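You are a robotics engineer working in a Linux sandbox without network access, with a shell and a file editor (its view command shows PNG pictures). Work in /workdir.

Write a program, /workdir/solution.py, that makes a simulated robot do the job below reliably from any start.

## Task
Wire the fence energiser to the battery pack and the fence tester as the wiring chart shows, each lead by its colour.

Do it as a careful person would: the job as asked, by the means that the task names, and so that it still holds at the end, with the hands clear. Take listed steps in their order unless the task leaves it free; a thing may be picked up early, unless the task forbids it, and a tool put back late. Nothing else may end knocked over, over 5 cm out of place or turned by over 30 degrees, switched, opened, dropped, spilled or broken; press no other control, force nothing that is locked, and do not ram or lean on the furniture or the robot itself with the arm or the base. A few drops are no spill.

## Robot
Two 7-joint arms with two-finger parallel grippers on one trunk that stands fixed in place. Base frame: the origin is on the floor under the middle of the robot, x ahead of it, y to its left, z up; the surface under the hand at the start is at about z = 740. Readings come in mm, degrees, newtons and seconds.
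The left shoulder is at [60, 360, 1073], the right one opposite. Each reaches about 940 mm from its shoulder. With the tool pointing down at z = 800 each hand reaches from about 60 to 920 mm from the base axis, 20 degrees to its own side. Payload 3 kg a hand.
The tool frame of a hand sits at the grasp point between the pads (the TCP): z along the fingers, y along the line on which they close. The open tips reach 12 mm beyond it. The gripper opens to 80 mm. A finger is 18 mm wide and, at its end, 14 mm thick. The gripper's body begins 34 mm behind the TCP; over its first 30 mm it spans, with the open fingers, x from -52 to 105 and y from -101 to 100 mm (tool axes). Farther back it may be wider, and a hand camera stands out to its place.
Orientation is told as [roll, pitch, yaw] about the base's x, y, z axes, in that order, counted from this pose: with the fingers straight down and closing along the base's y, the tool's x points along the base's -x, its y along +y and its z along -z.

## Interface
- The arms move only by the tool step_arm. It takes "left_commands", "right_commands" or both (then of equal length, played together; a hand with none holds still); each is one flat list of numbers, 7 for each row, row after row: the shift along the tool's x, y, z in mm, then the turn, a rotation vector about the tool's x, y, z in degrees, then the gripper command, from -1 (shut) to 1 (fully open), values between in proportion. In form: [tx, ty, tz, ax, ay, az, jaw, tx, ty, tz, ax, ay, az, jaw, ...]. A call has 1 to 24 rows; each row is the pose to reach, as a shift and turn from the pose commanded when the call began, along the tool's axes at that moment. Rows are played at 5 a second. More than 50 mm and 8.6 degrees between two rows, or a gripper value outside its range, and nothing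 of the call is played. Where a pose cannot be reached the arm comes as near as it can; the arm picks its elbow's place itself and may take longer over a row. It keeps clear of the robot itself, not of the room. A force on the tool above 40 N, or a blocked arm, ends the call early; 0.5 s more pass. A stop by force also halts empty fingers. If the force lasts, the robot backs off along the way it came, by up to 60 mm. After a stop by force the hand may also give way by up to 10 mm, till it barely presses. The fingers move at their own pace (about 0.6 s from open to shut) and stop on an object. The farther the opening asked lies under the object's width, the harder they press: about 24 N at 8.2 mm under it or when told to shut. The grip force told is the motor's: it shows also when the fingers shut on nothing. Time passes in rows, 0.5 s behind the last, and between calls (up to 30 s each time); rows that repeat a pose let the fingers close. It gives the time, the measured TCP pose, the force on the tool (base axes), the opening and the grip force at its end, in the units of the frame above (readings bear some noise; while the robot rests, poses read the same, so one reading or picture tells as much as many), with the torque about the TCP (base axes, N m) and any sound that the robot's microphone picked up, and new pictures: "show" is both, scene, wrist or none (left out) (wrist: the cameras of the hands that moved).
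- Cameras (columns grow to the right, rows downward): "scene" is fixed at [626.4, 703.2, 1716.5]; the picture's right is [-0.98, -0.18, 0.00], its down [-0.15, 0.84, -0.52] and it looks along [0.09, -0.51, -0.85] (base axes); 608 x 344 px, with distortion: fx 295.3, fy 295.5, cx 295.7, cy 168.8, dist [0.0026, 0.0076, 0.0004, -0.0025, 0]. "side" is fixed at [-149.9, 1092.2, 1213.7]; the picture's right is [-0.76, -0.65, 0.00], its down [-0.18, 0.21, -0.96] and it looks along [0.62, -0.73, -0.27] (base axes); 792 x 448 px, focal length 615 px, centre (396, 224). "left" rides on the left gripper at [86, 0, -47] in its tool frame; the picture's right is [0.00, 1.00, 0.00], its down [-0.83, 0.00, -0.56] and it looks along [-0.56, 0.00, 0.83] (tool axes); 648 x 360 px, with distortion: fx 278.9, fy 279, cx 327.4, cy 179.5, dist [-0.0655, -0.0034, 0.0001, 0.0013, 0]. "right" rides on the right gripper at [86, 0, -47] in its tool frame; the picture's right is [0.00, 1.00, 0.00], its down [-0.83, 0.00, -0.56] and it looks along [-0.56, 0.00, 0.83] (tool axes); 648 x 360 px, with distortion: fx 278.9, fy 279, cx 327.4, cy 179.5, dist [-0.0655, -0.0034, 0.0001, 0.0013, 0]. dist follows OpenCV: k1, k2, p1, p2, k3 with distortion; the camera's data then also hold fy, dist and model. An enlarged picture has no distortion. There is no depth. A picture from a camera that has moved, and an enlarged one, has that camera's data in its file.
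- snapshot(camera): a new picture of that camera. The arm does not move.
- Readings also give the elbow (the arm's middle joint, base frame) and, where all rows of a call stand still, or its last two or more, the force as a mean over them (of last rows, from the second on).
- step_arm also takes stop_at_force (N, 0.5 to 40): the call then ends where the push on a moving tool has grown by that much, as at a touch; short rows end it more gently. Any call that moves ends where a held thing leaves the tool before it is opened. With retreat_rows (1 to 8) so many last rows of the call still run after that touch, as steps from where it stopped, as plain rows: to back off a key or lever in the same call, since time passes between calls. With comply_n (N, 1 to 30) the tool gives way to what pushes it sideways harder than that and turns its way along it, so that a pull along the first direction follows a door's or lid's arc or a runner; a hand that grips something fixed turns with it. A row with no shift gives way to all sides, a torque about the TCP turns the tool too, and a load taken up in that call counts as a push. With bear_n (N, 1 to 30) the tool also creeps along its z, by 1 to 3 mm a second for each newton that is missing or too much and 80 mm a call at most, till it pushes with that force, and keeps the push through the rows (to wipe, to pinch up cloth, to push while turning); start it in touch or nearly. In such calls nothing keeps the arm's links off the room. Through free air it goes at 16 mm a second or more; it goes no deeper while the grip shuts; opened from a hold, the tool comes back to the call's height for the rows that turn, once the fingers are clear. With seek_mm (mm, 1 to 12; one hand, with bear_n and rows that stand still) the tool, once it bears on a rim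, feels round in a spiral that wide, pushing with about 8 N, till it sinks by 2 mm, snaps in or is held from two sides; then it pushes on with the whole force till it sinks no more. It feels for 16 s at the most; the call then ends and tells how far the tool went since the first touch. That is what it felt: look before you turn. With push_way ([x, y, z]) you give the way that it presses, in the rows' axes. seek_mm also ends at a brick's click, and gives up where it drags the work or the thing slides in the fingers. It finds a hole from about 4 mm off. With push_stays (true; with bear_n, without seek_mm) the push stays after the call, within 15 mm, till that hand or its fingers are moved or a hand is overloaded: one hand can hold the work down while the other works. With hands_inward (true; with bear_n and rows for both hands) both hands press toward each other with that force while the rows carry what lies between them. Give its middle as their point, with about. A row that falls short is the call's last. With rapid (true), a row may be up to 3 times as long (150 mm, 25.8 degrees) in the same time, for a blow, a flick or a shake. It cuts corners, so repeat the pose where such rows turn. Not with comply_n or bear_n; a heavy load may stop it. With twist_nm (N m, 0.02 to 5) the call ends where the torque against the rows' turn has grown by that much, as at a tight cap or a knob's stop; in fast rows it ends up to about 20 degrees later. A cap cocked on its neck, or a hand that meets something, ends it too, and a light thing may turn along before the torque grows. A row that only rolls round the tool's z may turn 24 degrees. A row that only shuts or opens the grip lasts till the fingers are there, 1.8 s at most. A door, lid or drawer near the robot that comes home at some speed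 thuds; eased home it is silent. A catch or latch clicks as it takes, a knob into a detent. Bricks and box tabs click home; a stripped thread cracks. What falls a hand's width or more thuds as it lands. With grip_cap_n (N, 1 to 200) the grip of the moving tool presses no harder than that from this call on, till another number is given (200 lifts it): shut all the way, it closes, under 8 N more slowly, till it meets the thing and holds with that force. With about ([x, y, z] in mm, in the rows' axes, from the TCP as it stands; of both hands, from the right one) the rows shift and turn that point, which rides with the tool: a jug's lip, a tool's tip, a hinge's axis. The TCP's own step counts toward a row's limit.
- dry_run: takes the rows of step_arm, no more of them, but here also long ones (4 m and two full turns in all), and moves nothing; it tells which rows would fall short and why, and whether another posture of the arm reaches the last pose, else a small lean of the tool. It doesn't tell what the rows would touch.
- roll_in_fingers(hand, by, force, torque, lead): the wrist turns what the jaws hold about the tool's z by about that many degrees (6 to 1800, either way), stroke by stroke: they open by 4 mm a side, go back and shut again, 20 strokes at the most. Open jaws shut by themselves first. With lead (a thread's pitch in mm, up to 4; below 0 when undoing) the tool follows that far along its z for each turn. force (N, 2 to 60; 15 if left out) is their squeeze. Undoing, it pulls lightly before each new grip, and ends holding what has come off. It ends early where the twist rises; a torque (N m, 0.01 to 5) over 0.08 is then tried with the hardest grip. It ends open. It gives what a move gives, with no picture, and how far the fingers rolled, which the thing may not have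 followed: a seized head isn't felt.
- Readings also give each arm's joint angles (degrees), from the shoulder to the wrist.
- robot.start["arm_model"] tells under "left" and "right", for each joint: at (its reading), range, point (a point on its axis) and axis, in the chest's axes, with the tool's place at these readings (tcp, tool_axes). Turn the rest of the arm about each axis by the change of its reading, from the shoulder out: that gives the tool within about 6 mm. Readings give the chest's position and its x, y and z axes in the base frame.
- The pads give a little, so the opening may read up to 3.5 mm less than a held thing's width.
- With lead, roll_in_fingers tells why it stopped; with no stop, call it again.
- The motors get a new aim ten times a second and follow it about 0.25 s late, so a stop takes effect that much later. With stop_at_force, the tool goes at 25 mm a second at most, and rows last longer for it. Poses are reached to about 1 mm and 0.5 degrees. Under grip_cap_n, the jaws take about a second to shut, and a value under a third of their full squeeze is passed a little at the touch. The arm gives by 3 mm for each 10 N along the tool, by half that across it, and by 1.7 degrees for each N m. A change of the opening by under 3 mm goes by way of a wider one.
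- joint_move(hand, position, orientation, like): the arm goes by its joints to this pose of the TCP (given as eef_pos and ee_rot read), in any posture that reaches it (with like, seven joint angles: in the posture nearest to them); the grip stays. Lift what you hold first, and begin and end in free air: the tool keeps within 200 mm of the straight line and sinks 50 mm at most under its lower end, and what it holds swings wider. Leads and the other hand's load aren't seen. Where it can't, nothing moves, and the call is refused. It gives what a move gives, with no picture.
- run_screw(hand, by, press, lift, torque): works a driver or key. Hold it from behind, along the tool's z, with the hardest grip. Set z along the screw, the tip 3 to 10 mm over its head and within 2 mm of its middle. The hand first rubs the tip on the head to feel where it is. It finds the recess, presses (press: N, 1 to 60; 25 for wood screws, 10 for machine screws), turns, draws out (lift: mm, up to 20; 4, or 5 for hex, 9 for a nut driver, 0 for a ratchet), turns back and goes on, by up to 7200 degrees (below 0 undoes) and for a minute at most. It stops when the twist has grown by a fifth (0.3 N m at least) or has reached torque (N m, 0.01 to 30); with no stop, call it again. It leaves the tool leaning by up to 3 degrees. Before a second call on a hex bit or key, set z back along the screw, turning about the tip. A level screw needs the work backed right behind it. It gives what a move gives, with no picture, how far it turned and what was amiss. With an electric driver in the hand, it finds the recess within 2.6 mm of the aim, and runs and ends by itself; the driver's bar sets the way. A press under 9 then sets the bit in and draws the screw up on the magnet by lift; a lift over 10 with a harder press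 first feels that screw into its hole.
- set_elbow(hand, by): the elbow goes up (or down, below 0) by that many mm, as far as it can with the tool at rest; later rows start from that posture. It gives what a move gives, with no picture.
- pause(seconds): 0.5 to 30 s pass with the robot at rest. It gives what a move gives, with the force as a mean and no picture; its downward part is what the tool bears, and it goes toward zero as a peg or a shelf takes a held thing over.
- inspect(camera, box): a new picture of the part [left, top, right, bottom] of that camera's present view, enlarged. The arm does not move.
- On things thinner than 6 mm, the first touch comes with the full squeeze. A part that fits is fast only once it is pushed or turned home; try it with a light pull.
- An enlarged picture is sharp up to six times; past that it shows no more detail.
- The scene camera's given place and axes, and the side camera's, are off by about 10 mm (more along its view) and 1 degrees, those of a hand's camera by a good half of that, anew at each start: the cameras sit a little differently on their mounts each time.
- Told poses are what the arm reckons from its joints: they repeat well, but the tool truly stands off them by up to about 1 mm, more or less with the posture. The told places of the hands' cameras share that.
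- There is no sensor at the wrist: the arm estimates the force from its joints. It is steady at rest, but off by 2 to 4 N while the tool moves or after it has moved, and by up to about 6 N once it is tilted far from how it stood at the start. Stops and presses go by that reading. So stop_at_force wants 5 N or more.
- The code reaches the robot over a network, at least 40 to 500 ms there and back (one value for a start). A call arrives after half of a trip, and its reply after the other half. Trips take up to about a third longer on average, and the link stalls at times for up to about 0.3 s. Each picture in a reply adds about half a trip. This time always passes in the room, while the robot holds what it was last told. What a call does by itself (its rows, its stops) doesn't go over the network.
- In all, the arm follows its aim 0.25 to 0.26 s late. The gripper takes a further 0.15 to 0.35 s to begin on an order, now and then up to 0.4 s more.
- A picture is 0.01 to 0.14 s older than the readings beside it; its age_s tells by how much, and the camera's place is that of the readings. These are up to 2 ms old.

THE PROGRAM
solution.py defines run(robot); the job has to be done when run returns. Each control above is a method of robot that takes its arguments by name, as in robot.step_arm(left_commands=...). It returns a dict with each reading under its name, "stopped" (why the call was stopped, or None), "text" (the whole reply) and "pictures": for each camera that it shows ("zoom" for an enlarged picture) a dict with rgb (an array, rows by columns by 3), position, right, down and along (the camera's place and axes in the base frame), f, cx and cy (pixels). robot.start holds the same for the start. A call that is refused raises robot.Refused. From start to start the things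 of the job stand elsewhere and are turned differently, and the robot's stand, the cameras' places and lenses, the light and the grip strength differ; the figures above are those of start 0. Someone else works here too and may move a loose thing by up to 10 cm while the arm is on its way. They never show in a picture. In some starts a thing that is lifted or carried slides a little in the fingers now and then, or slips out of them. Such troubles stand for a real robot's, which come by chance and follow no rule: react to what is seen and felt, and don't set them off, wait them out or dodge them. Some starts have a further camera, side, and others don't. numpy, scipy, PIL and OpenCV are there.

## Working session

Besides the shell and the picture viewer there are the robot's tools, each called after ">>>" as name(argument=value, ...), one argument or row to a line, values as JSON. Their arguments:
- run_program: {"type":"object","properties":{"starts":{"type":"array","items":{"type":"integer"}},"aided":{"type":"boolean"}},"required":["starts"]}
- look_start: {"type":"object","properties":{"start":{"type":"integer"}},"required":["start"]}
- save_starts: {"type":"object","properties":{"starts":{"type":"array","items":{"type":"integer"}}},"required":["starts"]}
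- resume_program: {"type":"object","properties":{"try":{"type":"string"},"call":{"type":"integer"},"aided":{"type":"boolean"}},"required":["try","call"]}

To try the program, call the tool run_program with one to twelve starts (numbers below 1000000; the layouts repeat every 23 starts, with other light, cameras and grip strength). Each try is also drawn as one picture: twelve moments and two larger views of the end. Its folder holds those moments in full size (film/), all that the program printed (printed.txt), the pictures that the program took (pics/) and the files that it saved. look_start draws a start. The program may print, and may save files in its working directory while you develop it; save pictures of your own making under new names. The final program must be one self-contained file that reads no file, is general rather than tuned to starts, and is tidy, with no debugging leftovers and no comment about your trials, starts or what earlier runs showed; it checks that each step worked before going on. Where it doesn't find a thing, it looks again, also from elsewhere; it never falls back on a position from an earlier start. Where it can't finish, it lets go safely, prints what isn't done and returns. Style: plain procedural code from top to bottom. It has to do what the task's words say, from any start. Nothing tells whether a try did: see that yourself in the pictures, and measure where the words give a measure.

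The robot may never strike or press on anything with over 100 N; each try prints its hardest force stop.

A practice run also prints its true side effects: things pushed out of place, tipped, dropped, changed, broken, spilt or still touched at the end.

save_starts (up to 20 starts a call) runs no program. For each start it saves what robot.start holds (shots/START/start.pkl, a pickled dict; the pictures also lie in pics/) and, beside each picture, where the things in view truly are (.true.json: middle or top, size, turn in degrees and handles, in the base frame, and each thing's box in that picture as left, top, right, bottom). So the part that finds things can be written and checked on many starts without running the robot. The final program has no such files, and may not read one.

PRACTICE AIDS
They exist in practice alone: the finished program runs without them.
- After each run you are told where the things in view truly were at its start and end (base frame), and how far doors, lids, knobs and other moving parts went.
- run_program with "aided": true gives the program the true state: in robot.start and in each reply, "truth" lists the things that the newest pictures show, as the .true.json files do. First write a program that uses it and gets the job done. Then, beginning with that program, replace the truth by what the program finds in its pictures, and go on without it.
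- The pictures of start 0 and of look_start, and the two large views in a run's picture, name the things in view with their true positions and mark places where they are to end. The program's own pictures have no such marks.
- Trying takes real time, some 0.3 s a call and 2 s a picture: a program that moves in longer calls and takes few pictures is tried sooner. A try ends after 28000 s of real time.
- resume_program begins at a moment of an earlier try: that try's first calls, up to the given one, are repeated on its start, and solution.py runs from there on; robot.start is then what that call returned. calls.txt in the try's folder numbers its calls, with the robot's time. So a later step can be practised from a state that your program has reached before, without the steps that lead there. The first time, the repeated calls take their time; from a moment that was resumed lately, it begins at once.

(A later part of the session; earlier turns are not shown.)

```bash
cd /workdir && ls && wc -l src/*.py && cat src/00_head.py src/60_plan.py
```

```text
build.py
cal.pkl
dbg.py
dbg_run.py
dev
drop.py
e1.py
e2.py
e3.py
e4.py
e5.py
e6.py
ed.py
holes.py
lint.py
maps.py
mont.py
odd.sh
pics
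runs
second.py
shots
solution.py
src
start0
summ.py
t1.py
t10.py
t11.py
t12.py
t13.py
t14.py
t2.py
t3.py
t4.py
t5.py
t6.py
t7.py
t8.py
t9.py
t_cal.py
tb.py
tp.py
v
vw.py
   92 src/00_head.py
  138 src/10_camera.py
   71 src/20_units.py
  136 src/30_leads.py
  113 src/40_motion.py
  108 src/50_look.py
  201 src/60_plan.py
  269 src/70_act.py
 1128 total
"""Wires the fence energiser to the battery pack and the fence tester.

Each hand works on the two leads of its own side, guided by its own camera. All
lengths are in mm, all angles in degrees, all places in the robot's base frame.
"""
import itertools
import math

import cv2
import numpy as np
from scipy.optimize import least_squares
from scipy.spatial.transform import Rotation

# The wiring chart: for each lead, its socket on the energiser and its socket on the other unit.
WIRING = {
    "red": (("energiser", "PLUS"), ("battery", "PLUS")),
    "black": (("energiser", "MINUS"), ("battery", "MINUS")),
    "orange": (("energiser", "FENCE"), ("tester", "FENCE")),
    "green": (("energiser", "EARTH"), ("tester", "EARTH")),
}
# Tints are (log red/green, log green/blue, log green), each against the bare table.
UNITS = {
    "battery": {"width": 120, "panel": 110, "height": 110, "tint": (-0.16, -0.33, -0.55),
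                "sockets": {"PLUS": 26, "MINUS": -26}},
    "energiser": {"width": 210, "panel": 196, "height": 120, "tint": (-0.7, 0.14, -0.5),
                  "sockets": {"PLUS": 75, "MINUS": 26, "EARTH": -26, "FENCE": -75}},
    "tester": {"width": 120, "panel": 110, "height": 110, "tint": (0.1, 1.3, -0.2),
               "sockets": {"FENCE": 26, "EARTH": -26}},
}
BATTEN_DEPTHS, BATTEN_HEIGHT = (100, 165), 45  # depths are counted back from a unit's face
HANDLE_DEPTHS, HANDLE_HEIGHT = (35, 65), 145
LEAD_TINTS = {"red": (0.8, -0.22, -0.6), "black": (-0.12, -0.28, -0.75), "orange": (0.44, 0.4, -0.13), "green": (-0.85, 0.24, 0.0)}
PANEL_TINT = (-0.07, -0.16, -1.2)
LETTERING_TINT = (-0.1, -0.2, -0.65)
RING_TINT = (-0.15, -0.25, 0.15)
WOOD_TINT = (0.18, 0.4, 4.7)
TINT_WEIGHTS = np.float32([1, 1, 0.5])

HANDS = {
    "left": {"out": 1, "unit": "battery", "leads": ("red", "black")},
    "right": {"out": -1, "unit": "tester", "leads": ("orange", "green")},
}
TABLE_Z = 740.0
SOCKET_Z = TABLE_Z + 40
PLUG_Z = TABLE_Z + 6.5
CARRY_Z = TABLE_Z + 76
TRAVEL_Z = TABLE_Z + 180
LANE_GAP = 65  # plugs are carried this far in front of the units
LANE_TILT = 30
CABLE_LENGTH = 380
# After each look that leads to nothing the hand looks from elsewhere, goes nearer to obstacles and takes poorer moves.
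LOOK_SHIFTS = [(0, 0), (-20, -90), (-40, 70), (0, -180)]
MARGINS = [8, 5, 3, 3]
SHIFT_COSTS = [220, 260, 320, 600]
MOST_LOOKS = 22
MAP_SHAPE = (600, 800)
PLUG_SCORE = 0.6
UNIT_SCORE = 0.55
PIN_SCORE = 0.55
RING_MARGIN = 4.3  # so much of a socket's ring shows round a plug that is home
SEATED_GAP = 2.6

GRIP_BACK = 7  # from the barrel's middle back to the TCP
GRIP_RISE = 9.4  # from the plug's axis up to the TCP
HOME_GAP = 15 + GRIP_BACK  # from the TCP to the face when the plug is home
PIN_IN = 10.5  # a plug less short of home than this has its pin in the hole
JAW_WIDE, JAW_AJAR = 80, 24
BARREL_WIDTHS, LEAD_WIDTHS = (9.5, 14), (0.5, 36)
PINCH_SKEWS, PINCH_TILTS = (0, 15, -15, 30, -30), (0, -15, 15, 30, 43)
GRIP_SKEWS, GRIP_TILTS = (0, -12, 12, -24, 24, -34), (35, 43)
PROBE_PITCH, PROBE_COUNT = 1.8, 23
FAST, STEADY, SLOW = 45, 22, 12  # mm a row
ELBOW_OUT = [-50, 30, 50, 120, -70, 45, -100]
# The hand as blocks in the tool's axes: the body, its rear block, the camera and the wrist.
HAND_BLOCKS = [((-22, 22), (-101, 101), (-100, -34)), ((-52, -22), (-16, 16), (-81, -45)),
               ((75, 108), (-13, 13), (-85, -50)), ((-45, 45), (-93, 93), (-130, -100)), ((-50, 50), (-50, 50), (-220, -130))]

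UP = np.array([0.0, 0.0, 1.0])
FLIP = np.diag([1.0, -1.0, -1.0])
TOOL_DOWN = np.diag([-1.0, 1.0, -1.0])
STATE = {"mount": {"left": np.zeros(6), "right": np.zeros(6)}, "units": {}}


def ahead(yaw):
    """The level unit vector of a heading."""
    return np.array([math.cos(math.radians(yaw)), math.sin(math.radians(yaw)), 0.0])


def told_pose(reading, hand):
    turn = Rotation.from_euler("xyz", reading[hand + "_ee_rot"], degrees=True).as_matrix()
    return np.array(reading[hand + "_eef_pos"], float), turn @ TOOL_DOWN

# ---------------------------------------------------------------- choosing the next step

def wrapped(angle):
    return (angle + 180) % 360 - 180


def heading_of(vector):
    return math.degrees(math.atan2(vector[1], vector[0]))


def other_lead(hand, colour):
    return next(name for name in HANDS[hand]["leads"] if name != colour)


def empty_sockets(colour):
    return [socket for socket in WIRING[colour] if socket not in STATE["plugged"]]


def filled_mouths(colour):
    return [socket_pose(socket)[0] for socket in WIRING[colour] if socket in STATE["plugged"]]


def fingers_fit(scene, hand, colour, point, yaw, half_width, thickness=1):
    """Whether nothing of this thickness, other than the piece to be gripped, lies where the fingers come down."""
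    own, other = (strip(scene, scene["leads"][name], point, yaw, (-10, 11), (-28, 28))
                  for name in (colour, other_lead(hand, colour)))
    own[:, 28 - half_width:29 + half_width] = 0
    return cv2.morphologyEx(np.uint8(np.maximum(own, other) > 0.6), cv2.MORPH_OPEN, disc(thickness)).sum() < 20


def misses_at(grip):
    return sum(np.linalg.norm(grip[:2] - missed[:2]) < 12 for missed in STATE["missed"])


def grip_pose(plug, skew, tilt):
    position = plug["middle"] * [1, 1, 0] - GRIP_BACK * ahead(plug["yaw"]) + (PLUG_Z + GRIP_RISE) * UP
    return pose_at(position, plug["yaw"] + skew, tilt)


def way_to_lane(grip):
    """The poses that take a gripped plug up, back to where the hand has room to turn, and round to face the units."""
    lifted = at_height(grip, CARRY_Z)
    room = LANE_GAP + min(0.7 * abs(grip[3]), 50)
    drawn = shifted(lifted, [min(front_line() - room - grip[0], 0), 0, 0])
    return [lifted, drawn, pose_at(drawn[:3], 0, LANE_TILT)]


def plug_grips(scene, hand, plug):
    """The poses in which the hand fits round a plug and can carry it off; skewed fingers turn the plug as they shut."""
    out = HANDS[hand]["out"]
    for skew, tilt in itertools.product(GRIP_SKEWS, GRIP_TILTS):
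        grip = grip_pose(plug, out * skew, tilt)
        if -30 < out * grip[3] < 115 and grip[0] > STATE["edge"] - 5 and hand_clear(scene, [grip, *way_to_lane(grip)]):
            yield grip


def plan_pick(robot, scene, hand, colour, plug):
    """A pose in which to take a plug as it lies, or None. One among cables is tried only when little else is left."""
    if scene["idle"] > 1 or fingers_fit(scene, hand, colour, grip_pose(plug, 0, 0)[:3], plug["yaw"], 10):
        for grip in plug_grips(scene, hand, plug):
            if misses_at(grip) < 2 and in_reach(robot, hand, route(hand, grip) + way_to_lane(grip)):
                return grip
    return None


def pinch_poses(scene, hand, point, tangent, lift, skews):
    """The poses in which the hand fits round a lead at a point, its fingertips this far above the table."""
    out = HANDS[hand]["out"]
    yaw = out * ((out * tangent + 35) % 180 - 35)
    for skew, tilt in itertools.product(skews, PINCH_TILTS):
        height = TABLE_Z + lift + 12 * math.cos(math.radians(tilt)) + 9 * abs(math.sin(math.radians(tilt)))
        grip = pose_at(point * [1, 1, 0] + height * UP, yaw + skew, tilt)
        if hand_clear(scene, [grip, at_height(grip, CARRY_Z)]):
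            yield grip


def drags(pinched, points, axle):
    """Paths along which to move a pinched piece of lead, each with where its points then lie and how far it has turned.

    The piece is stiff, so it follows the hand as a trailer does, with its axle at the given point.
    """
    first_bar = (axle - pinched) * [1, 1, 0]
    for x, left in itertools.product(STATE["edge"] + np.arange(-70, 200, 18), range(-180, 181, 20)):
        back = min(max(x, front_line() - 115) - pinched[0], 0)
        path = np.array([[0, 0, 0], [back, 0, 0], [x - pinched[0], left, 0]])
        rear, pushed = first_bar, 0
        for place in way_points(path[0], path[1:], 20):
            bar = rear - place
            slack = np.linalg.norm(first_bar) - np.linalg.norm(bar)
            rear, pushed = rear + bar * slack / np.linalg.norm(bar), pushed + max(slack, 0)
        turn = wrapped(heading_of(bar) - heading_of(first_bar))
        if pushed < 50:
            yield path, pinched + path[-1] + (points - pinched) @ [ahead(turn), ahead(turn + 90), UP], turn


def cable_allows(colour, start, end, spare):
    """Whether the hand can go from one place to another with this much cable between it and a plugged-in end."""
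    for mouth in filled_mouths(colour):
        if end[0] < STATE["edge"] - 10 or np.linalg.norm(end - mouth) > max(0.85 * spare, np.linalg.norm(start - mouth)):
            return False
    return True


def place_cost(scene, hand, staying, plug):
    """How poor a place this is to pick a plug up from."""
    out, unit = HANDS[hand]["out"], STATE["units"][HANDS[hand]["unit"]]
    around = strip(scene, staying, plug["middle"], plug["yaw"], (-50, 40), (-45, 45)) > 0.6
    clutter = min(40, around.sum()) + min(80, around[25:-25, 13:-13].sum())
    off_lane = abs(plug["middle"][0] - (unit["middle"][0] - 55))
    before_sockets = max(0, 75 - out * (plug["middle"] - unit["middle"])[1])
    return clutter + off_lane + 0.3 * before_sockets + max(-out * plug["yaw"], 0.4 * out * plug["yaw"])


def pinches(scene, hand, colour, plug, cable):
    """The places to pinch a plug or its cable, as (cm from the plug, point, grips, whether the fingers fit)."""
    for step in [0, *range(1, min(len(cable) - 1, 26), 2)]:
        if step == 0:
            point, tangent, lift, skews = plug["middle"], plug["yaw"], 4.0, PINCH_SKEWS + (45, -45)
            fits = fingers_fit(scene, hand, colour, point, tangent, 9, 9)
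        else:
            point, tangent, lift, skews = cable[step], heading_of(cable[step + 1] - cable[step - 1]), 0.7, PINCH_SKEWS
            fits = fingers_fit(scene, hand, colour, point, tangent, 7)
        if point[0] > STATE["edge"] + 5 and not misses_at(point):
            yield step, point, list(pinch_poses(scene, hand, point, tangent, lift, skews)), fits


def shifts(scene, hand, colour, plug):
    """The ways to move a plug by pinching its lead, as (cost, grips, path, the plug as it would lie)."""
    cable = trace_cable(scene, colour, plug)
    line = np.vstack([plug["middle"] + np.outer([25, 12, 0, -13], ahead(plug["yaw"])), cable])
    other = scene["leads"][other_lead(hand, colour)]
    near_other = cv2.dilate(other, disc(25)) > 0.6
    best_step = 8 if filled_mouths(colour) else CABLE_LENGTH // 20
    for step, pinched, grips, fits in pinches(scene, hand, colour, plug, cable):
        moving = line if step > 12 and not filled_mouths(colour) else line[:max(step + 8, 18)]
        own = cv2.polylines(scene["leads"][colour].copy(), [cells_of(scene, moving)], False, 0, 20)
        near_own, staying = cv2.dilate(own, disc(25)) > 0.6, np.maximum(own, other)
        awkward = (40 + 3 * step if step <= 3 else 5 * abs(step - best_step)) + (0 if fits else 300)
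        for path, points, turn in drags(pinched, moving, moving[-1] if step <= 3 else plug["middle"]):
            moved = {"middle": points[2], "yaw": wrapped(plug["yaw"] + turn)}
            distance = np.linalg.norm(moved["middle"] - plug["middle"])
            slack = cable_allows(colour, pinched, pinched + path[-1], CABLE_LENGTH - 10 * step)
            if grips and slack and distance > 20 and moved["middle"][0] > STATE["edge"] + 70:
                looped = look_up(scene, near_own, points[:13]).any()
                tangle = 150 * looped + 3 * look_up(scene, near_other, points).sum()
                yield place_cost(scene, hand, staying, moved) + 0.2 * distance + awkward + tangle, grips, path, moved


def plan_shift(robot, scene, hand, colour, plug):
    """The poses that pinch a lead and move it, so that its plug comes to lie where it can be picked up; or None."""
    refused = set()
    for cost, grips, path, moved in sorted(shifts(scene, hand, colour, plug), key=lambda shift: shift[0]):
        if cost > SHIFT_COSTS[scene["idle"]] or len(refused) > 40:
            break
        if not any(hand_clear(scene, [grip_pose(moved, np.clip(-moved["yaw"], -12, 12), tilt)]) for tilt in GRIP_TILTS):
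            continue
        for grip in grips:
            poses = [grip] + [shifted(grip, place + 16 * UP) for place in path]
            if tuple(grip) not in refused and hand_clear(scene, poses[::-1]):
                if in_reach(robot, hand, route(hand, grip) + poses[1:]):
                    print('predicted', round(cost), moved, file=LOG); STATE['predicted'] = moved  # DEBUG
                    return poses
                refused.add(tuple(grip))
    return None


def buried_length(scene, hand, colour, plugs):
    """How many mm of a lead's cable the other lead hides, that is, lies on."""
    hidden = (cv2.dilate(scene["leads"][other_lead(hand, colour)], disc(9)) > 0.6) & (cv2.dilate(scene["leads"][colour], disc(3)) < 0.3)
    lengths = [0.0]
    for plug in plugs:
        cable = np.vstack([plug["middle"] + 15 * ahead(plug["yaw"]), trace_cable(scene, colour, plug)])
        points = np.linspace(cable[:-1], cable[1:], 10, endpoint=False)
        lengths.append((look_up(scene, hidden, points) * look_up(scene, scene["on_table"], points)).sum())
    return max(lengths)


def outwardness(scene, hand, colour, plug):
    """Low for a lead's inner plug: the one next to the units, or the one that would be but for a loop in the cable."""
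    headings = [heading_of(link) for link in np.diff(trace_cable(scene, colour, plug)[:26], axis=0)]
    return HANDS[hand]["out"] * (plug["middle"][1] + 0.5 * wrapped(np.diff(headings)).sum())


def loose_plugs(scene, hand, least_score):
    """The loose plugs as (colour, plug) in the order to take them.

    A lead that is half done comes first, then the one last handled, then one that lies on top, then the nearer one.
    """
    leads = []
    for colour in HANDS[hand]["leads"]:
        mouths = filled_mouths(colour)
        plugs = [plug for plug in find_plugs(scene, colour, least_score)
                 if all(np.linalg.norm(plug["middle"] - mouth) > 55 for mouth in mouths)]
        plugs = sorted(plugs[:len(empty_sockets(colour))], key=lambda plug: outwardness(scene, hand, colour, plug))
        if plugs:
            middle = np.vstack([trace_cable(scene, colour, plug) for plug in plugs]).mean(0)
            buried = buried_length(scene, hand, colour, plugs) // 4
            leads.append(((not mouths, colour != STATE["last_lead"], buried, middle @ [0.5, HANDS[hand]["out"], 0]), colour, plugs))
    return [(colour, plug) for _, colour, plugs in sorted(leads, key=lambda lead: lead[0]) for plug in plugs]
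```

```bash
cd /workdir && cat src/70_act.py; ls src
```

```text
# ---------------------------------------------------------------- handling the leads

def let_go(robot, hand):
    """Opens the fingers a little and lifts them off whatever they held."""
    set_jaw(robot, hand, np.clip(STATE["reading"][hand + "_width"] + 6, JAW_AJAR, JAW_WIDE))
    pose = STATE["aim"][hand]
    move(robot, hand, [shifted(pose, 45 * UP - 0.3 * max(pose[4], 0) * ahead(pose[3]))], STEADY)
    STATE["aim"][hand] = measured_pose(hand)


def hover_over(robot, hand, grip):
    """Brings the open fingers just above a grip and maps what lies below; None if something was in the way."""
    hover = shifted(grip, 45 * UP)
    if not (travel(robot, hand, at_height(grip, TABLE_Z + 150), JAW_AJAR + 12) and move(robot, hand, [hover], stop_at_force=12)):
        return None
    return level_map([picture(robot, hand)], grip[:2] - 100, (200, 200), PLUG_Z)


def holds(hand, widths):
    return widths[0] < STATE["reading"][hand + "_width"] < widths[1]


def close_on(robot, hand, grip, opening, widths):
    """Lowers the fingers to a grip and shuts them; tells whether they hold something of the expected width."""
    descent = [shifted(grip, height * UP) for height in (25, 3, 2, 1.4, 0.9, 0.4, 0)]
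    move(robot, hand, descent, jaw=opening, stop_at_force=8)
    if STATE["aim"][hand][2] > grip[2] + 2:
        return False
    set_jaw(robot, hand, 0)
    return holds(hand, widths)


def shift_lead(robot, hand, colour, poses):
    """Pinches a lead at the first pose, moves it through the others and lets go; tells whether that worked."""
    grip = poses[0]
    scene = hover_over(robot, hand, grip)
    if scene is None:
        return False
    section = strip(scene, scene["leads"][colour], grip[:3], grip[3], (-3, 3), (-11, 11)).mean(0)
    if section.sum() < 2:
        return False
    grip = shifted(grip, np.average(np.arange(-11, 12), weights=section) * ahead(grip[3] + 90))
    breadth = strip(scene, scene["leads"][colour], grip[:3], grip[3], (-9, 9), (-15, 15)).max(0).sum()
    held = close_on(robot, hand, grip, max(breadth + 13, JAW_AJAR), LEAD_WIDTHS)
    moved = held and move(robot, hand, poses[1:], SLOW, stop_at_force=7)
    if held:
        move(robot, hand, [at_height(STATE["aim"][hand], grip[2] + 5)], stop_at_force=8)
    let_go(robot, hand)
    return moved


def pick(robot, hand, colour, plug, grip):
    """Takes a plug by its barrel, after a close look at it; gives the pose of the grip, or None."""
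    scene = hover_over(robot, hand, grip)
    if scene is None:
        return None
    skew = grip[3] - plug["yaw"]
    for seen in find_plugs(scene, colour, PLUG_SCORE - 0.1):
        better = grip_pose(seen, skew, grip[4])
        if np.abs(better - grip).max() < 10:
            if close_on(robot, hand, better, JAW_AJAR + 0.4 * abs(skew), BARREL_WIDTHS):
                return better
            let_go(robot, hand)
            break
    return None


def lay_down(robot, hand, grip):
    """Takes the held plug back the way it came and lowers it to the table."""
    way = way_to_lane(grip)[::-1]
    free = shifted(STATE["aim"][hand], [-10, 0, 0])
    in_lane = shifted(way[0], [0, free[1] - way[0][1], 0])
    move(robot, hand, [free, at_height(free, CARRY_Z), in_lane, *way], STEADY)
    move(robot, hand, [at_height(STATE["aim"][hand], grip[2] + 2)], stop_at_force=8)


def plug_in_fingers(view, hand):
    """How far ahead of the TCP the held plug's bright pin begins, and how far to the left; None if it is not seen."""
    pose = measured_pose(hand)
    offsets = np.moveaxis(np.mgrid[10:56:0.5, -12:12.1:0.5], 0, -1)
    image, _ = sample(view, pose[:3] - 2 * UP + offsets @ [ahead(pose[3]), ahead(pose[3] + 90)])
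    along, across = np.mgrid[-4:20:0.5, -5:5.1:0.5]
    pin = cv2.GaussianBlur(np.float32((along >= 0) & (along < 15) & (np.abs(across) < 1.8)), (0, 0), 1.0)
    score = cv2.matchTemplate(np.log(image.min(2) + 8), pin, cv2.TM_CCOEFF_NORMED)
    if score.max() < PIN_SCORE:
        return None
    return offsets[np.unravel_index(score.argmax(), score.shape)] - [along.min(), across.min()]


def before_socket(socket, gap, tilt):
    """The pose that holds a plug in line with a socket, this far short of home."""
    mouth, yaw = socket_pose(socket)
    return pose_at(mouth - (HOME_GAP + gap) * ahead(yaw) + GRIP_RISE * UP, yaw, tilt)


def short_of(hand, home):
    return (home - STATE["aim"][hand])[:3] @ ahead(home[3])


def find_hole(robot, hand, home):
    """Feels gently for a socket's hole with the pin, at the aim and then round it; tells whether the pin went in."""
    way = ahead(home[3])
    if not move(robot, hand, [shifted(home, 12 * UP - 29 * way), shifted(home, -20 * way)], STEADY, stop_at_force=10):
        return False
    probes = sorted(itertools.product(range(-3, 4), repeat=2), key=lambda probe: math.hypot(1.1 * probe[0], probe[1]))
    for left, up in PROBE_PITCH * np.array(probes[:PROBE_COUNT]):
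        aim = shifted(home, left * ahead(home[3] + 90) + up * UP)
        move(robot, hand, [shifted(aim, -gap * way) for gap in np.linspace(18, 8, 12)], stop_at_force=6)
        if not holds(hand, BARREL_WIDTHS):
            break
        if short_of(hand, home) < PIN_IN:
            return True
        move(robot, hand, [shifted(aim, -20 * way)])
    return False


def press(robot, hand, yaw, force, rows):
    """Bears along a heading, giving way sideways; tells whether a plug was heard to snap in."""
    pose = STATE["aim"][hand]
    way = (tool_axes(pose).T @ ahead(yaw)).tolist()
    STATE["reading"] = robot.step_arm(**rows_for(hand, [pose] * rows), push_way=way, bear_n=force, comply_n=5)
    STATE["aim"][hand] = measured_pose(hand)
    return "snap" in str(STATE["reading"].get("heard"))


def push_home(robot, hand, home):
    """Presses a plug in, harder each time that it stalls, and seats it once it snaps; tells whether it did snap."""
    force = 15
    for _ in range(8):
        before = short_of(hand, home)
        if press(robot, hand, home[3], force, 8):
            press(robot, hand, home[3], 15, 4)
            return True
        if before - short_of(hand, home) < 3:
            force += 5
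        if force > 25 or STATE["reading"]["stopped"]:
            break
    return False


def plug_in(robot, hand, socket, grip):
    """Carries the held plug to a socket, looks at both, and pushes it in; tells whether it went in."""
    lookout = at_height(before_socket(socket, LANE_GAP - HOME_GAP, LANE_TILT), CARRY_Z)
    lookout[0] = min(lookout[0], front_line() - LANE_GAP)
    if not move(robot, hand, [*way_to_lane(grip), lookout], STEADY):
        return False
    move(robot, hand, [pose_at(lookout[:3], lookout[3], LANE_TILT + 21)], STEADY)
    view = picture(robot, hand)
    held = plug_in_fingers(view, hand)
    if held is None or not refind_unit(view, socket[0]):
        return False
    reach, left = held
    home = before_socket(socket, reach - HOME_GAP, grip[4])
    home = shifted(home, -left * ahead(home[3] + 90))
    if not find_hole(robot, hand, home):
        return False
    if not push_home(robot, hand, home):
        STATE["silent"].add(socket)
    return True


def connect(robot, hand, colour, plug, grip):
    """Takes a plug to its lead's next empty socket, or lays it down again if it will not go in; tells which."""
    grip = pick(robot, hand, colour, plug, grip)
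    if grip is None:
        return False
    socket = empty_sockets(colour)[0]
    if plug_in(robot, hand, socket, grip):
        STATE["plugged"].add(socket)
    elif holds(hand, LEAD_WIDTHS):
        lay_down(robot, hand, grip)
    let_go(robot, hand)
    return socket in STATE["plugged"]


def cable_leaves(view, colour, socket):
    """Whether a lead's cable comes straight out of a socket."""
    mouth, yaw = socket_pose(socket)
    scene = level_map([view], mouth[:2] - [130, 60], (130, 120), SOCKET_Z)
    return strip(scene, scene["leads"][colour], mouth, yaw, (-66, -46), (-8, 8)).max(1).mean() > 0.5


def proud_plugs(view, hand):
    """Notes which plugs are home and strikes off those that are gone; gives grips on those that need another push.

    A plug needs one if it stands out, or if it went in without a snap.
    """
    grips = []
    for colour in HANDS[hand]["leads"]:
        for socket in STATE["plugged"].intersection(WIRING[colour]):
            gap = seating_gap(view, socket)
            STATE["seated"].discard(socket)
            if gap < SEATED_GAP and socket not in STATE["silent"]:
                STATE["seated"].add(socket)
            elif gap < SEATED_GAP or cable_leaves(view, colour, socket):
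                grips.append(before_socket(socket, min(gap, 9) + 1, 38))
            else:
                STATE["plugged"].remove(socket)
            STATE["silent"].discard(socket)
    return grips


def check_sockets(robot, hand):
    """Looks at this hand's sockets, and pushes home with a fresh grip each plug that needs it."""
    for pushes_left in (2, 1, 0):
        view = look_at_sockets(robot, hand)
        grips = proud_plugs(view, hand) if view else []
        if not (grips and pushes_left):
            return
        for grip in grips:
            above = move(robot, hand, [shifted(grip, 60 * UP)], STEADY, JAW_AJAR + 4)
            if above and close_on(robot, hand, grip, JAW_AJAR + 4, BARREL_WIDTHS):
                push_home(robot, hand, grip)
            let_go(robot, hand)


def take_step(robot, scene, hand, idle):
    """Connects one plug, or moves one to where it can be picked up; tells whether there was anything to try.

    After looks that led to nothing, it accepts poorer matches of a plug and no longer keeps to a half-done lead.
    """
    half_done = [colour for colour in HANDS[hand]["leads"] if len(empty_sockets(colour)) == 1]
    for colour, plug in loose_plugs(scene, hand, PLUG_SCORE - 0.05 * idle):
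        if half_done and colour not in half_done and idle < 2:
            break
        grip = plan_pick(robot, scene, hand, colour, plug)
        poses = plan_shift(robot, scene, hand, colour, plug) if grip is None else [grip]
        if poses is None:
            continue
        STATE["last_lead"] = colour
        if grip is None:
            shift_lead(robot, hand, colour, poses)
        if grip is None or not connect(robot, hand, colour, plug, grip):
            STATE["missed"].append(poses[0])
        return True
    return False


def wire_side(robot, hand):
    """Works step by step, with a new look before each, until this hand's leads are in or nothing more can be done."""
    idle, STATE["missed"] = 0, []
    check_sockets(robot, hand)
    for _ in range(MOST_LOOKS):
        if idle == len(LOOK_SHIFTS) or not any(empty_sockets(colour) for colour in HANDS[hand]["leads"]):
            break
        scene = look_at_leads(robot, hand, idle)
        idle = 0 if take_step(robot, scene, hand, idle) else idle + 1
        check_sockets(robot, hand)
    travel(robot, hand, look_pose(hand, "rest"))


def run(robot):
    STATE.update(reading=robot.start, units={}, hand_points=hand_points())
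    STATE.update(plugged=set(), seated=set(), silent=set(), last_lead=None)
    STATE.update(mount={hand: np.zeros(6) for hand in HANDS}, jaw={hand: JAW_WIDE for hand in HANDS})
    STATE.update(aim={hand: measured_pose(hand) for hand in HANDS})
    try:
        if get_bearings(robot):
            for hand in [*HANDS] * 2:
                wire_side(robot, hand)
        else:
            print("The units could not be located.")
    except robot.Refused as refusal:
        print(f"The robot refused a move: {refusal}")
        for hand in HANDS:
            let_go(robot, hand)
    for colour, sockets in WIRING.items():
        for name, label in sorted(set(sockets) - STATE["seated"]):
            print(f"Not done: the {colour} lead is not home in the {name}'s {label} socket.")
00_head.py
10_camera.py
20_units.py
30_leads.py
40_motion.py
50_look.py
60_plan.py
70_act.py
```

```bash
cd /workdir && cat src/10_camera.py src/20_units.py src/30_leads.py
```

```text
# ---------------------------------------------------------------- pictures

def make_view(picture, hand, reading):
    """A hand camera's picture with its lens, its told place and the fingers masked out."""
    view = {
        "hand": hand,
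        "rgb": np.ascontiguousarray(picture["rgb"], np.uint8),
        "lens": np.array([[picture["f"], 0, picture["cx"] - 0.5], [0, picture.get("fy", picture["f"]), picture["cy"] - 0.5], [0, 0, 1]]),
        "dist": np.array(picture.get("dist", np.zeros(5)), float),
        "position": np.array(picture["position"], float),
        "axes": np.column_stack([picture["right"], picture["down"], picture["along"]]),
        "tool": told_pose(reading, hand),
    }
    view["open"] = np.ones(view["rgb"].shape[:2], np.uint8)
    tcp, axes = view["tool"]
    gap = reading[hand + "_width"] / 2
    for side in (-1, 1):
        outline = [(-2, 15), (17, 15), (30, -22), (-2, -22), (30, -34), (-2, -34)]
        corners = np.array([[x, side * (gap + y), z] for x in (-12, 12) for y, z in outline])
        pixels = project(view, tcp + corners @ axes.T)
        cv2.fillConvexPoly(view["open"], cv2.convexHull(pixels[pixels[:, 1] > 0].astype(np.int32)), 0)
    return view


def camera_frame(view):
    """Place and axes of the camera, corrected for how it sits on its mount."""
    mount = STATE["mount"][view["hand"]]
    return view["position"] + view["axes"] @ mount[:3], view["axes"] @ Rotation.from_rotvec(mount[3:], degrees=True).as_matrix()


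def project(view, points):
    """Pixels of base-frame points; far outside the picture for what the lens cannot show."""
    origin, axes = camera_frame(view)
    local = (np.asarray(points, float) - origin) @ axes
    depth = np.maximum(local[..., 2], 1e-3)
    x, y = local[..., 0] / depth, local[..., 1] / depth
    k1, k2, p1, p2, k3 = view["dist"]
    r2 = np.minimum(x * x + y * y, 3.0)
    radial = 1 + r2 * (k1 + r2 * (k2 + r2 * k3))
    u = x * radial + 2 * p1 * x * y + p2 * (r2 + 2 * x * x)
    v = y * radial + p1 * (r2 + 2 * y * y) + 2 * p2 * x * y
    lens = view["lens"]
    pixels = np.stack([lens[0, 0] * u + lens[0, 2], lens[1, 1] * v + lens[1, 2]], -1)
    return np.where((r2 < 3.0)[..., None], pixels, -1000.0)


def on_level(view, pixels, height):
    """Where the rays through these pixels meet the level plane at that height."""
    origin, axes = camera_frame(view)
    stop = (cv2.TERM_CRITERIA_COUNT, 20, 0)
    flat = cv2.undistortPointsIter(np.asarray(pixels, float).reshape(-1, 1, 2), view["lens"], view["dist"], None, None, stop)
    rays = np.column_stack([flat.reshape(-1, 2), np.ones(len(flat))]) @ axes.T
    return origin + rays * ((height - origin[2]) / rays[:, 2:])


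def sample(view, points, image=None):
    """The picture's values at a grid of base-frame points, and which of them it shows."""
    pixels = project(view, points).astype(np.float32)
    image = view["rgb"] if image is None else image
    values = cv2.remap(image.astype(np.float32), pixels, None, cv2.INTER_LINEAR, borderMode=cv2.BORDER_REPLICATE)
    return values, cv2.remap(view["open"], pixels, None, cv2.INTER_NEAREST) > 0


def level_grid(corner, shape, height, pitch=1.0):
    """Points of a level map whose rows run along x and whose columns run along y."""
    rows, columns = np.indices(shape)
    return np.stack([corner[0] + rows * pitch, corner[1] + columns * pitch, np.full(shape, float(height))], -1)


def disc(diameter):
    return cv2.getStructuringElement(cv2.MORPH_ELLIPSE, (diameter, diameter))


def grain_matches(views, corner, reach):
    """Pixel pairs at which two views show the same patch of the table's grain."""
    grid = level_grid(corner, (MAP_SHAPE[0] // 2, MAP_SHAPE[1] // 2), TABLE_Z, 2.0)
    maps = []
    for view in views:
        grey = cv2.GaussianBlur(np.log(view["rgb"].mean(2, dtype=np.float32) + 8), (0, 0), 1.0)
        flat, seen = sample(view, grid, grey)
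        bare = cv2.erode((seen & looks_bare(sample(view, grid, tints(view))[0])).astype(np.float32), disc(5))
        mean = cv2.GaussianBlur(flat * bare, (0, 0), 5) / (cv2.GaussianBlur(bare, (0, 0), 5) + 1e-6)
        maps.append((np.clip(flat - mean, -0.15, 0.15) * bare, cv2.blur(bare, (25, 25)) > 0.6))
    matches = []
    edge = 12 + reach
    for a, b in itertools.combinations(range(len(views)), 2):
        pairs = []
        for row, column in itertools.product(range(edge, grid.shape[0] - edge, 10), range(edge, grid.shape[1] - edge, 10)):
            if not (maps[a][1][row, column] and maps[b][1][row, column]):
                continue
            patch = maps[a][0][row - 12:row + 13, column - 12:column + 13]
            window = maps[b][0][row - edge:row + edge + 1, column - edge:column + edge + 1]
            score = cv2.matchTemplate(window, patch, cv2.TM_CCOEFF_NORMED)
            i, j = np.unravel_index(score.argmax(), score.shape)
            if score[i, j] > 0.6 and 0 < i < 2 * reach and 0 < j < 2 * reach:
                shift = [i - reach + peak_offset(score[i - 1:i + 2, j]), j - reach + peak_offset(score[i, j - 1:j + 2]), 0]
                pairs.append([grid[row, column], grid[row, column] + 2.0 * np.array(shift)])
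        if pairs:
            pairs = np.array(pairs)
            matches.append((views[a], project(views[a], pairs[:, 0]), views[b], project(views[b], pairs[:, 1])))
    return matches


def peak_offset(three):
    """Where the parabola through three samples peaks, from the middle one."""
    return (three[0] - three[2]) / (2 * min(three[0] - 2 * three[1] + three[2], -1e-9))


def calibrate(hand, views, corner):
    """Finds how the camera sits on its mount: the table's grain must agree in all views."""
    def misfit(mount):
        STATE["mount"][hand] = mount
        gaps = [(on_level(a, at_a, TABLE_Z) - on_level(b, at_b, TABLE_Z))[:, :2].ravel() for a, at_a, b, at_b in matches]
        return np.concatenate(gaps + [mount[:3] / 12, mount[3:] / 1.2])

    for reach in (16, 3):
        matches = grain_matches(views, corner, reach)
        for scale in (4.0, 0.7):
            fit = least_squares(misfit, STATE["mount"][hand], loss="cauchy", f_scale=scale)
            STATE["mount"][hand] = fit.x
    return np.sum(np.abs(fit.fun) < 1.0) > 80


def tints(view):
    """The tint of every pixel against that of the bare table, which takes out exposure and colour cast."""
    if "tints" not in view:
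        red, green, blue = cv2.split(np.log(cv2.GaussianBlur(view["rgb"].astype(np.float32), (0, 0), 0.7) + 8))
        image = np.dstack([red - green, green - blue, green])
        woody = (view["open"] > 0) & (np.abs(image[..., :2] - WOOD_TINT[:2]) < [0.13, 0.25]).all(2)
        view["tints"] = image - np.float32(np.median(image[woody], 0) if woody.sum() > 500 else WOOD_TINT)
    return view["tints"]


def looks_bare(image):
    """Where an image of tints shows a bare table top."""
    redness, yellowness, light = cv2.split(cv2.GaussianBlur(image[..., :3], (0, 0), 1.0))
    return (np.abs(redness) < 0.13) & (np.abs(yellowness) < 0.2) & (light > -0.75)

# ---------------------------------------------------------------- the three units

def face_template(name, pitch):
    """How a unit's face looks from 6 to 86 mm above the table, columns running along y."""
    unit = UNITS[name]
    rows, columns = np.indices((80, unit["width"] - 6))
    up, across = rows + 6.5, columns - columns.mean()
    image = np.full(rows.shape + (3,), unit["tint"], np.float32)
    image[(np.abs(across) < unit["panel"] / 2) & (up > 20) & (up < 76)] = PANEL_TINT
    for offset in unit["sockets"].values():
        radius = np.hypot(across - offset, up - 39.5)
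        image[(radius > 2.5) & (radius < 9.5)] = RING_TINT
        image[(np.abs(across - offset) < 21) & (up > 60) & (up < 70)] = LETTERING_TINT
    return cv2.resize(cv2.GaussianBlur(image, (0, 0), 1.0), None, fx=1 / pitch, fy=1 / pitch, interpolation=cv2.INTER_AREA)


def match_face(view, template, pitch, middle, yaw, reach):
    """Slides a face's template along one upright plane: the best score and the face's middle there."""
    rows, columns = np.indices((template.shape[0], template.shape[1] + 2 * reach))
    across = (columns - columns.mean()) * pitch
    points = middle + across[..., None] * ahead(yaw + 90) + (6 + (rows[..., None] + 0.5) * pitch) * UP
    image, seen = sample(view, points, tints(view))
    image[~seen] = LETTERING_TINT
    image[..., 0] = np.minimum(image[..., 0], 0.15)
    score = cv2.matchTemplate(image, template, cv2.TM_CCOEFF_NORMED)[0]
    best = 1 + score[1:-1].argmax()
    return score[best], middle + (best - reach + np.clip(peak_offset(score[best - 1:best + 2]), -1, 1)) * pitch * ahead(yaw + 90), yaw


def find_unit(view, name, near, yaw=0.0):
    """The foot of a unit's face and its heading, searched up to 12 cm round a place."""
    def best(fits):
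        return max(fits, key=lambda fit: fit[0])

    coarse, fine = face_template(name, 4), face_template(name, 1)
    fits = [match_face(view, coarse, 4, near + [shift, 0, 0], yaw + turn, 32) for shift in range(-120, 121, 3) for turn in range(-24, 25, 3)]
    score, middle, yaw = best(match_face(view, fine, 1, *start, 6) for start in (best(fits)[1:], (near, yaw)))
    for step in (1.5, 0.8, 0.4):
        score, middle, yaw = best(match_face(view, fine, 1, middle + step * shift * ahead(yaw), yaw + step * turn, 6)
                                  for shift in range(-2, 3) for turn in range(-2, 3))
    return {"middle": middle, "yaw": yaw, "score": score}


def unit_corners(name, depth=(0, 100), grown=0):
    """The four corners on the table of a unit's body, or of a slice of it behind its face."""
    unit = STATE["units"][name]
    half = UNITS[name]["width"] / 2 + grown
    outline = [(depth[0] - grown, -half), (depth[0] - grown, half), (depth[1] + grown, half), (depth[1] + grown, -half)]
    return np.array([unit["middle"] + back * ahead(unit["yaw"]) + left * ahead(unit["yaw"] + 90) for back, left in outline])


def socket_pose(socket):
    """The mouth of a socket, and the heading along which a plug goes in."""
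    name, label = socket
    unit = STATE["units"][name]
    return unit["middle"] + UNITS[name]["sockets"][label] * ahead(unit["yaw"] + 90) + (SOCKET_Z - TABLE_Z) * UP, unit["yaw"]


def seating_gap(view, socket):
    """How far a plug stands out from home, told by how much of the socket's pale ring shows behind its barrel."""
    mouth, yaw = socket_pose(socket)
    sight = mouth - camera_frame(view)[0]
    slide = sight / (sight @ ahead(yaw)) - ahead(yaw)
    way = slide / np.linalg.norm(slide)
    along, across = np.mgrid[-13:12:0.25, -2:2.1:0.5]
    image, _ = sample(view, mouth + along[..., None] * way + across[..., None] * np.cross(way, ahead(yaw)))
    pale = image.min(2).mean(1)
    shown = 0.25 * np.sum(pale > (pale[:36].max() + pale.min()) / 2)
    return (shown - RING_MARGIN) / np.linalg.norm(slide)


# ---------------------------------------------------------------- leads and obstacles

def level_map(views, corner, shape, height):
    """The views merged into one map of 1 mm cells: where each lead lies, and where the table is bare."""
    grid = level_grid(corner, shape, height)
    merged = np.zeros(shape + (3,), np.float32)
    nearest = np.full(shape, np.inf)
    bare = np.zeros(shape, bool)
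    for view in views:
        origin = camera_frame(view)[0]
        hidden = np.zeros(shape, np.uint8)
        for name in STATE["units"]:
            foot = unit_corners(name)
            stretch = (origin[2] - height) / max(origin[2] - TABLE_Z - UNITS[name]["height"], 10)
            outline = np.concatenate([foot, origin + stretch * (foot - origin)])[:, :2] - corner[:2]
            cv2.fillConvexPoly(hidden, cv2.convexHull(np.int32(outline[:, ::-1])), 1)
        image, seen = sample(view, grid, tints(view))
        seen &= hidden == 0
        distance = np.where(seen, np.linalg.norm(grid - origin, axis=2), np.inf)
        merged[distance < nearest] = image[distance < nearest]
        nearest = np.minimum(nearest, distance)
        bare |= seen & looks_bare(image)
    seen = np.isfinite(nearest)
    merged[..., 2] -= cv2.medianBlur(np.clip(128 + 50 * merged[..., 2], 0, 255).astype(np.uint8), 51) / 50 - 128 / 50
    merged *= TINT_WEIGHTS
    leads = {}
    for colour, tint in LEAD_TINTS.items():
        tint = np.float32(tint) * TINT_WEIGHTS
        share = merged @ tint / (tint @ tint)
        astray = np.linalg.norm(merged - share[..., None] * tint, axis=2) / np.linalg.norm(tint)
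        leads[colour] = np.clip((share - 0.5 * astray - 0.2) / 0.4, 0, 1) * seen
    return {"corner": np.array(corner[:2], float), "height": height, "seen": seen, "bare": bare, "leads": leads}


def look_up(scene, layer, points):
    """A map layer's values under base-frame points."""
    cells = np.clip(np.rint(np.asarray(points)[..., :2] - scene["corner"]).astype(int), 0, np.array(layer.shape) - 1)
    return layer[cells[..., 0], cells[..., 1]]


def strip(scene, layer, point, yaw, along, across):
    """A map layer's values on a 1 mm raster laid at a point, rows along the heading and columns to its left."""
    offsets = np.moveaxis(np.mgrid[along[0]:along[1] + 1, across[0]:across[1] + 1], 0, -1)
    cells = (point + offsets @ [ahead(yaw), ahead(yaw + 90)])[..., :2] - scene["corner"]
    return cv2.remap(np.asarray(layer, np.float32), np.float32(cells[..., ::-1]), None, cv2.INTER_LINEAR)


def plug_template():
    """Weights for a plug seen from above, rows running toward its pin, the barrel's middle in the centre."""
    along, across = np.mgrid[-40:41, -12:13]
    half_width = np.where(along >= -15, 6.5, np.interp(along, [-27, -15], [2.3, 4.7]))
    body = (along <= 15) & (np.abs(across) <= half_width)
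    around = ~body & (along > -27) & (along < 28) & (np.abs(across) <= half_width + 4)
    return np.float32(body / body.sum() - around / around.sum()) / 2


def match_plug(evidence, template, cell, yaw):
    """The best score of a plug with this heading near a cell, and its middle."""
    axes = np.column_stack([ahead(yaw)[:2], ahead(yaw + 90)[:2]])
    cells = cell + np.moveaxis(np.mgrid[-56:57, -17:18], 0, -1) @ axes.T
    patch = cv2.remap(evidence, np.float32(cells[..., ::-1]), None, cv2.INTER_LINEAR)
    score = cv2.matchTemplate(patch, template, cv2.TM_CCORR)
    i, j = np.add(np.unravel_index(score[1:-1, 1:-1].argmax(), score[1:-1, 1:-1].shape), 1)
    shift = [i - 16, j - 5] + np.clip([peak_offset(score[i - 1:i + 2, j]), peak_offset(score[i, j - 1:j + 2])], -1, 1)
    return score[i, j], cell + axes @ shift, yaw


def find_plugs(scene, colour, least_score):
    """The plugs of a lead that lie at the map's height, the best match first."""
    own = scene["leads"][colour]
    others = np.max([mask for name, mask in scene["leads"].items() if name != colour], 0)
    evidence = np.float32((own - (1 - own) * (1 - others)) * scene["seen"])
    template = plug_template()
    thick = cv2.filter2D(np.float32(own), -1, disc(13) / disc(13).sum())
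    thick *= scene.get("on_table", 1)
    plugs = []
    for _ in range(10):
        cell = np.array(np.unravel_index(thick.argmax(), thick.shape))
        if thick.max() < 0.6:
            break
        cv2.circle(thick, cell[::-1].tolist(), 24, 0, -1)
        score, cell, yaw = max((match_plug(evidence, template, cell, yaw) for yaw in range(-180, 180, 8)), key=lambda fit: fit[0])
        score, cell, yaw = max((match_plug(evidence, template, cell, yaw + turn) for turn in range(-7, 8)), key=lambda fit: fit[0])
        middle = np.append(scene["corner"] + cell, scene["height"])
        if score > least_score and all(np.linalg.norm(middle - plug["middle"]) > 12 for plug in plugs):
            plugs.append({"middle": middle, "yaw": float(yaw), "score": score})
    return sorted(plugs, key=lambda plug: -plug["score"])


def trace_cable(scene, colour, plug):
    """Points 10 mm apart along a plug's cable, from its taper on and under other leads, as far as it can be followed."""
    covered = 0.15 * np.max(list(scene["leads"].values()), 0)
    mask = cv2.GaussianBlur(np.float32(np.maximum(scene["leads"][colour], covered)), (0, 0), 1.5)
    point, yaw = plug["middle"] - 27 * ahead(plug["yaw"]), plug["yaw"] + 180
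    points = [point]
    for _ in range(CABLE_LENGTH // 10):
        turns = np.arange(-45, 46, 3)
        rays = point + np.arange(3, 17)[:, None, None] * np.array([ahead(yaw + turn) for turn in turns])
        support = look_up(scene, mask, rays).mean(0) * np.cos(np.radians(turns)) ** 0.5
        if support.max() < 0.08:
            break
        yaw += turns[support.argmax()]
        section = point + 10 * ahead(yaw) + np.arange(-3, 4)[:, None] * ahead(yaw + 90)
        point = np.average(section, 0, look_up(scene, mask, section) ** 2 + 0.02)
        points.append(point)
    return np.array(points)


def table_edge(view, corner):
    """How far ahead the table's front edge is: where the bare wood begins."""
    image, seen = sample(view, level_grid(corner, (200, MAP_SHAPE[1]), TABLE_Z), tints(view))
    warmth = np.clip(image[..., 0] + image[..., 1], -0.2, 0.1)
    return corner[0] + 3 + np.argmax(((warmth[6:] - warmth[:-6]) * (seen[6:] & seen[:-6])).sum(1))


def cells_of(scene, points):
    """A map's (column, row) pairs under base-frame points, to draw with."""
    return np.int32(points[:, 1::-1] - scene["corner"][::-1])


def obstacle_heights(scene, margin):
    """The height to keep above, for each cell: the units, the plugs in them, and whatever is neither table nor lead."""
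    strange = cv2.morphologyEx(np.uint8(scene["seen"] & ~scene["bare"]), cv2.MORPH_OPEN, disc(35))
    strange[:int(STATE["edge"] - scene["corner"][0]) + 10] = 0
    solids, plugs = 90 * cv2.dilate(strange, disc(21)), np.zeros_like(strange)
    for name in STATE["units"]:
        cv2.fillConvexPoly(solids, cells_of(scene, unit_corners(name, BATTEN_DEPTHS)), BATTEN_HEIGHT)
        cv2.fillConvexPoly(solids, cells_of(scene, unit_corners(name)), UNITS[name]["height"])
    cv2.fillConvexPoly(solids, cells_of(scene, unit_corners("battery", HANDLE_DEPTHS)), HANDLE_HEIGHT)
    for mouth, yaw in map(socket_pose, STATE["plugged"]):
        outline = mouth + np.array([(0, -10), (0, 10), (-43, 10), (-43, -10)]) @ [ahead(yaw), ahead(yaw + 90)]
        cv2.fillConvexPoly(plugs, cells_of(scene, outline), SOCKET_Z + 7.5 - TABLE_Z)
    solids = cv2.dilate(solids, disc(2 * margin + 1))
    return TABLE_Z + np.maximum(plugs, (solids + margin) * (solids > 0)) - 1
```

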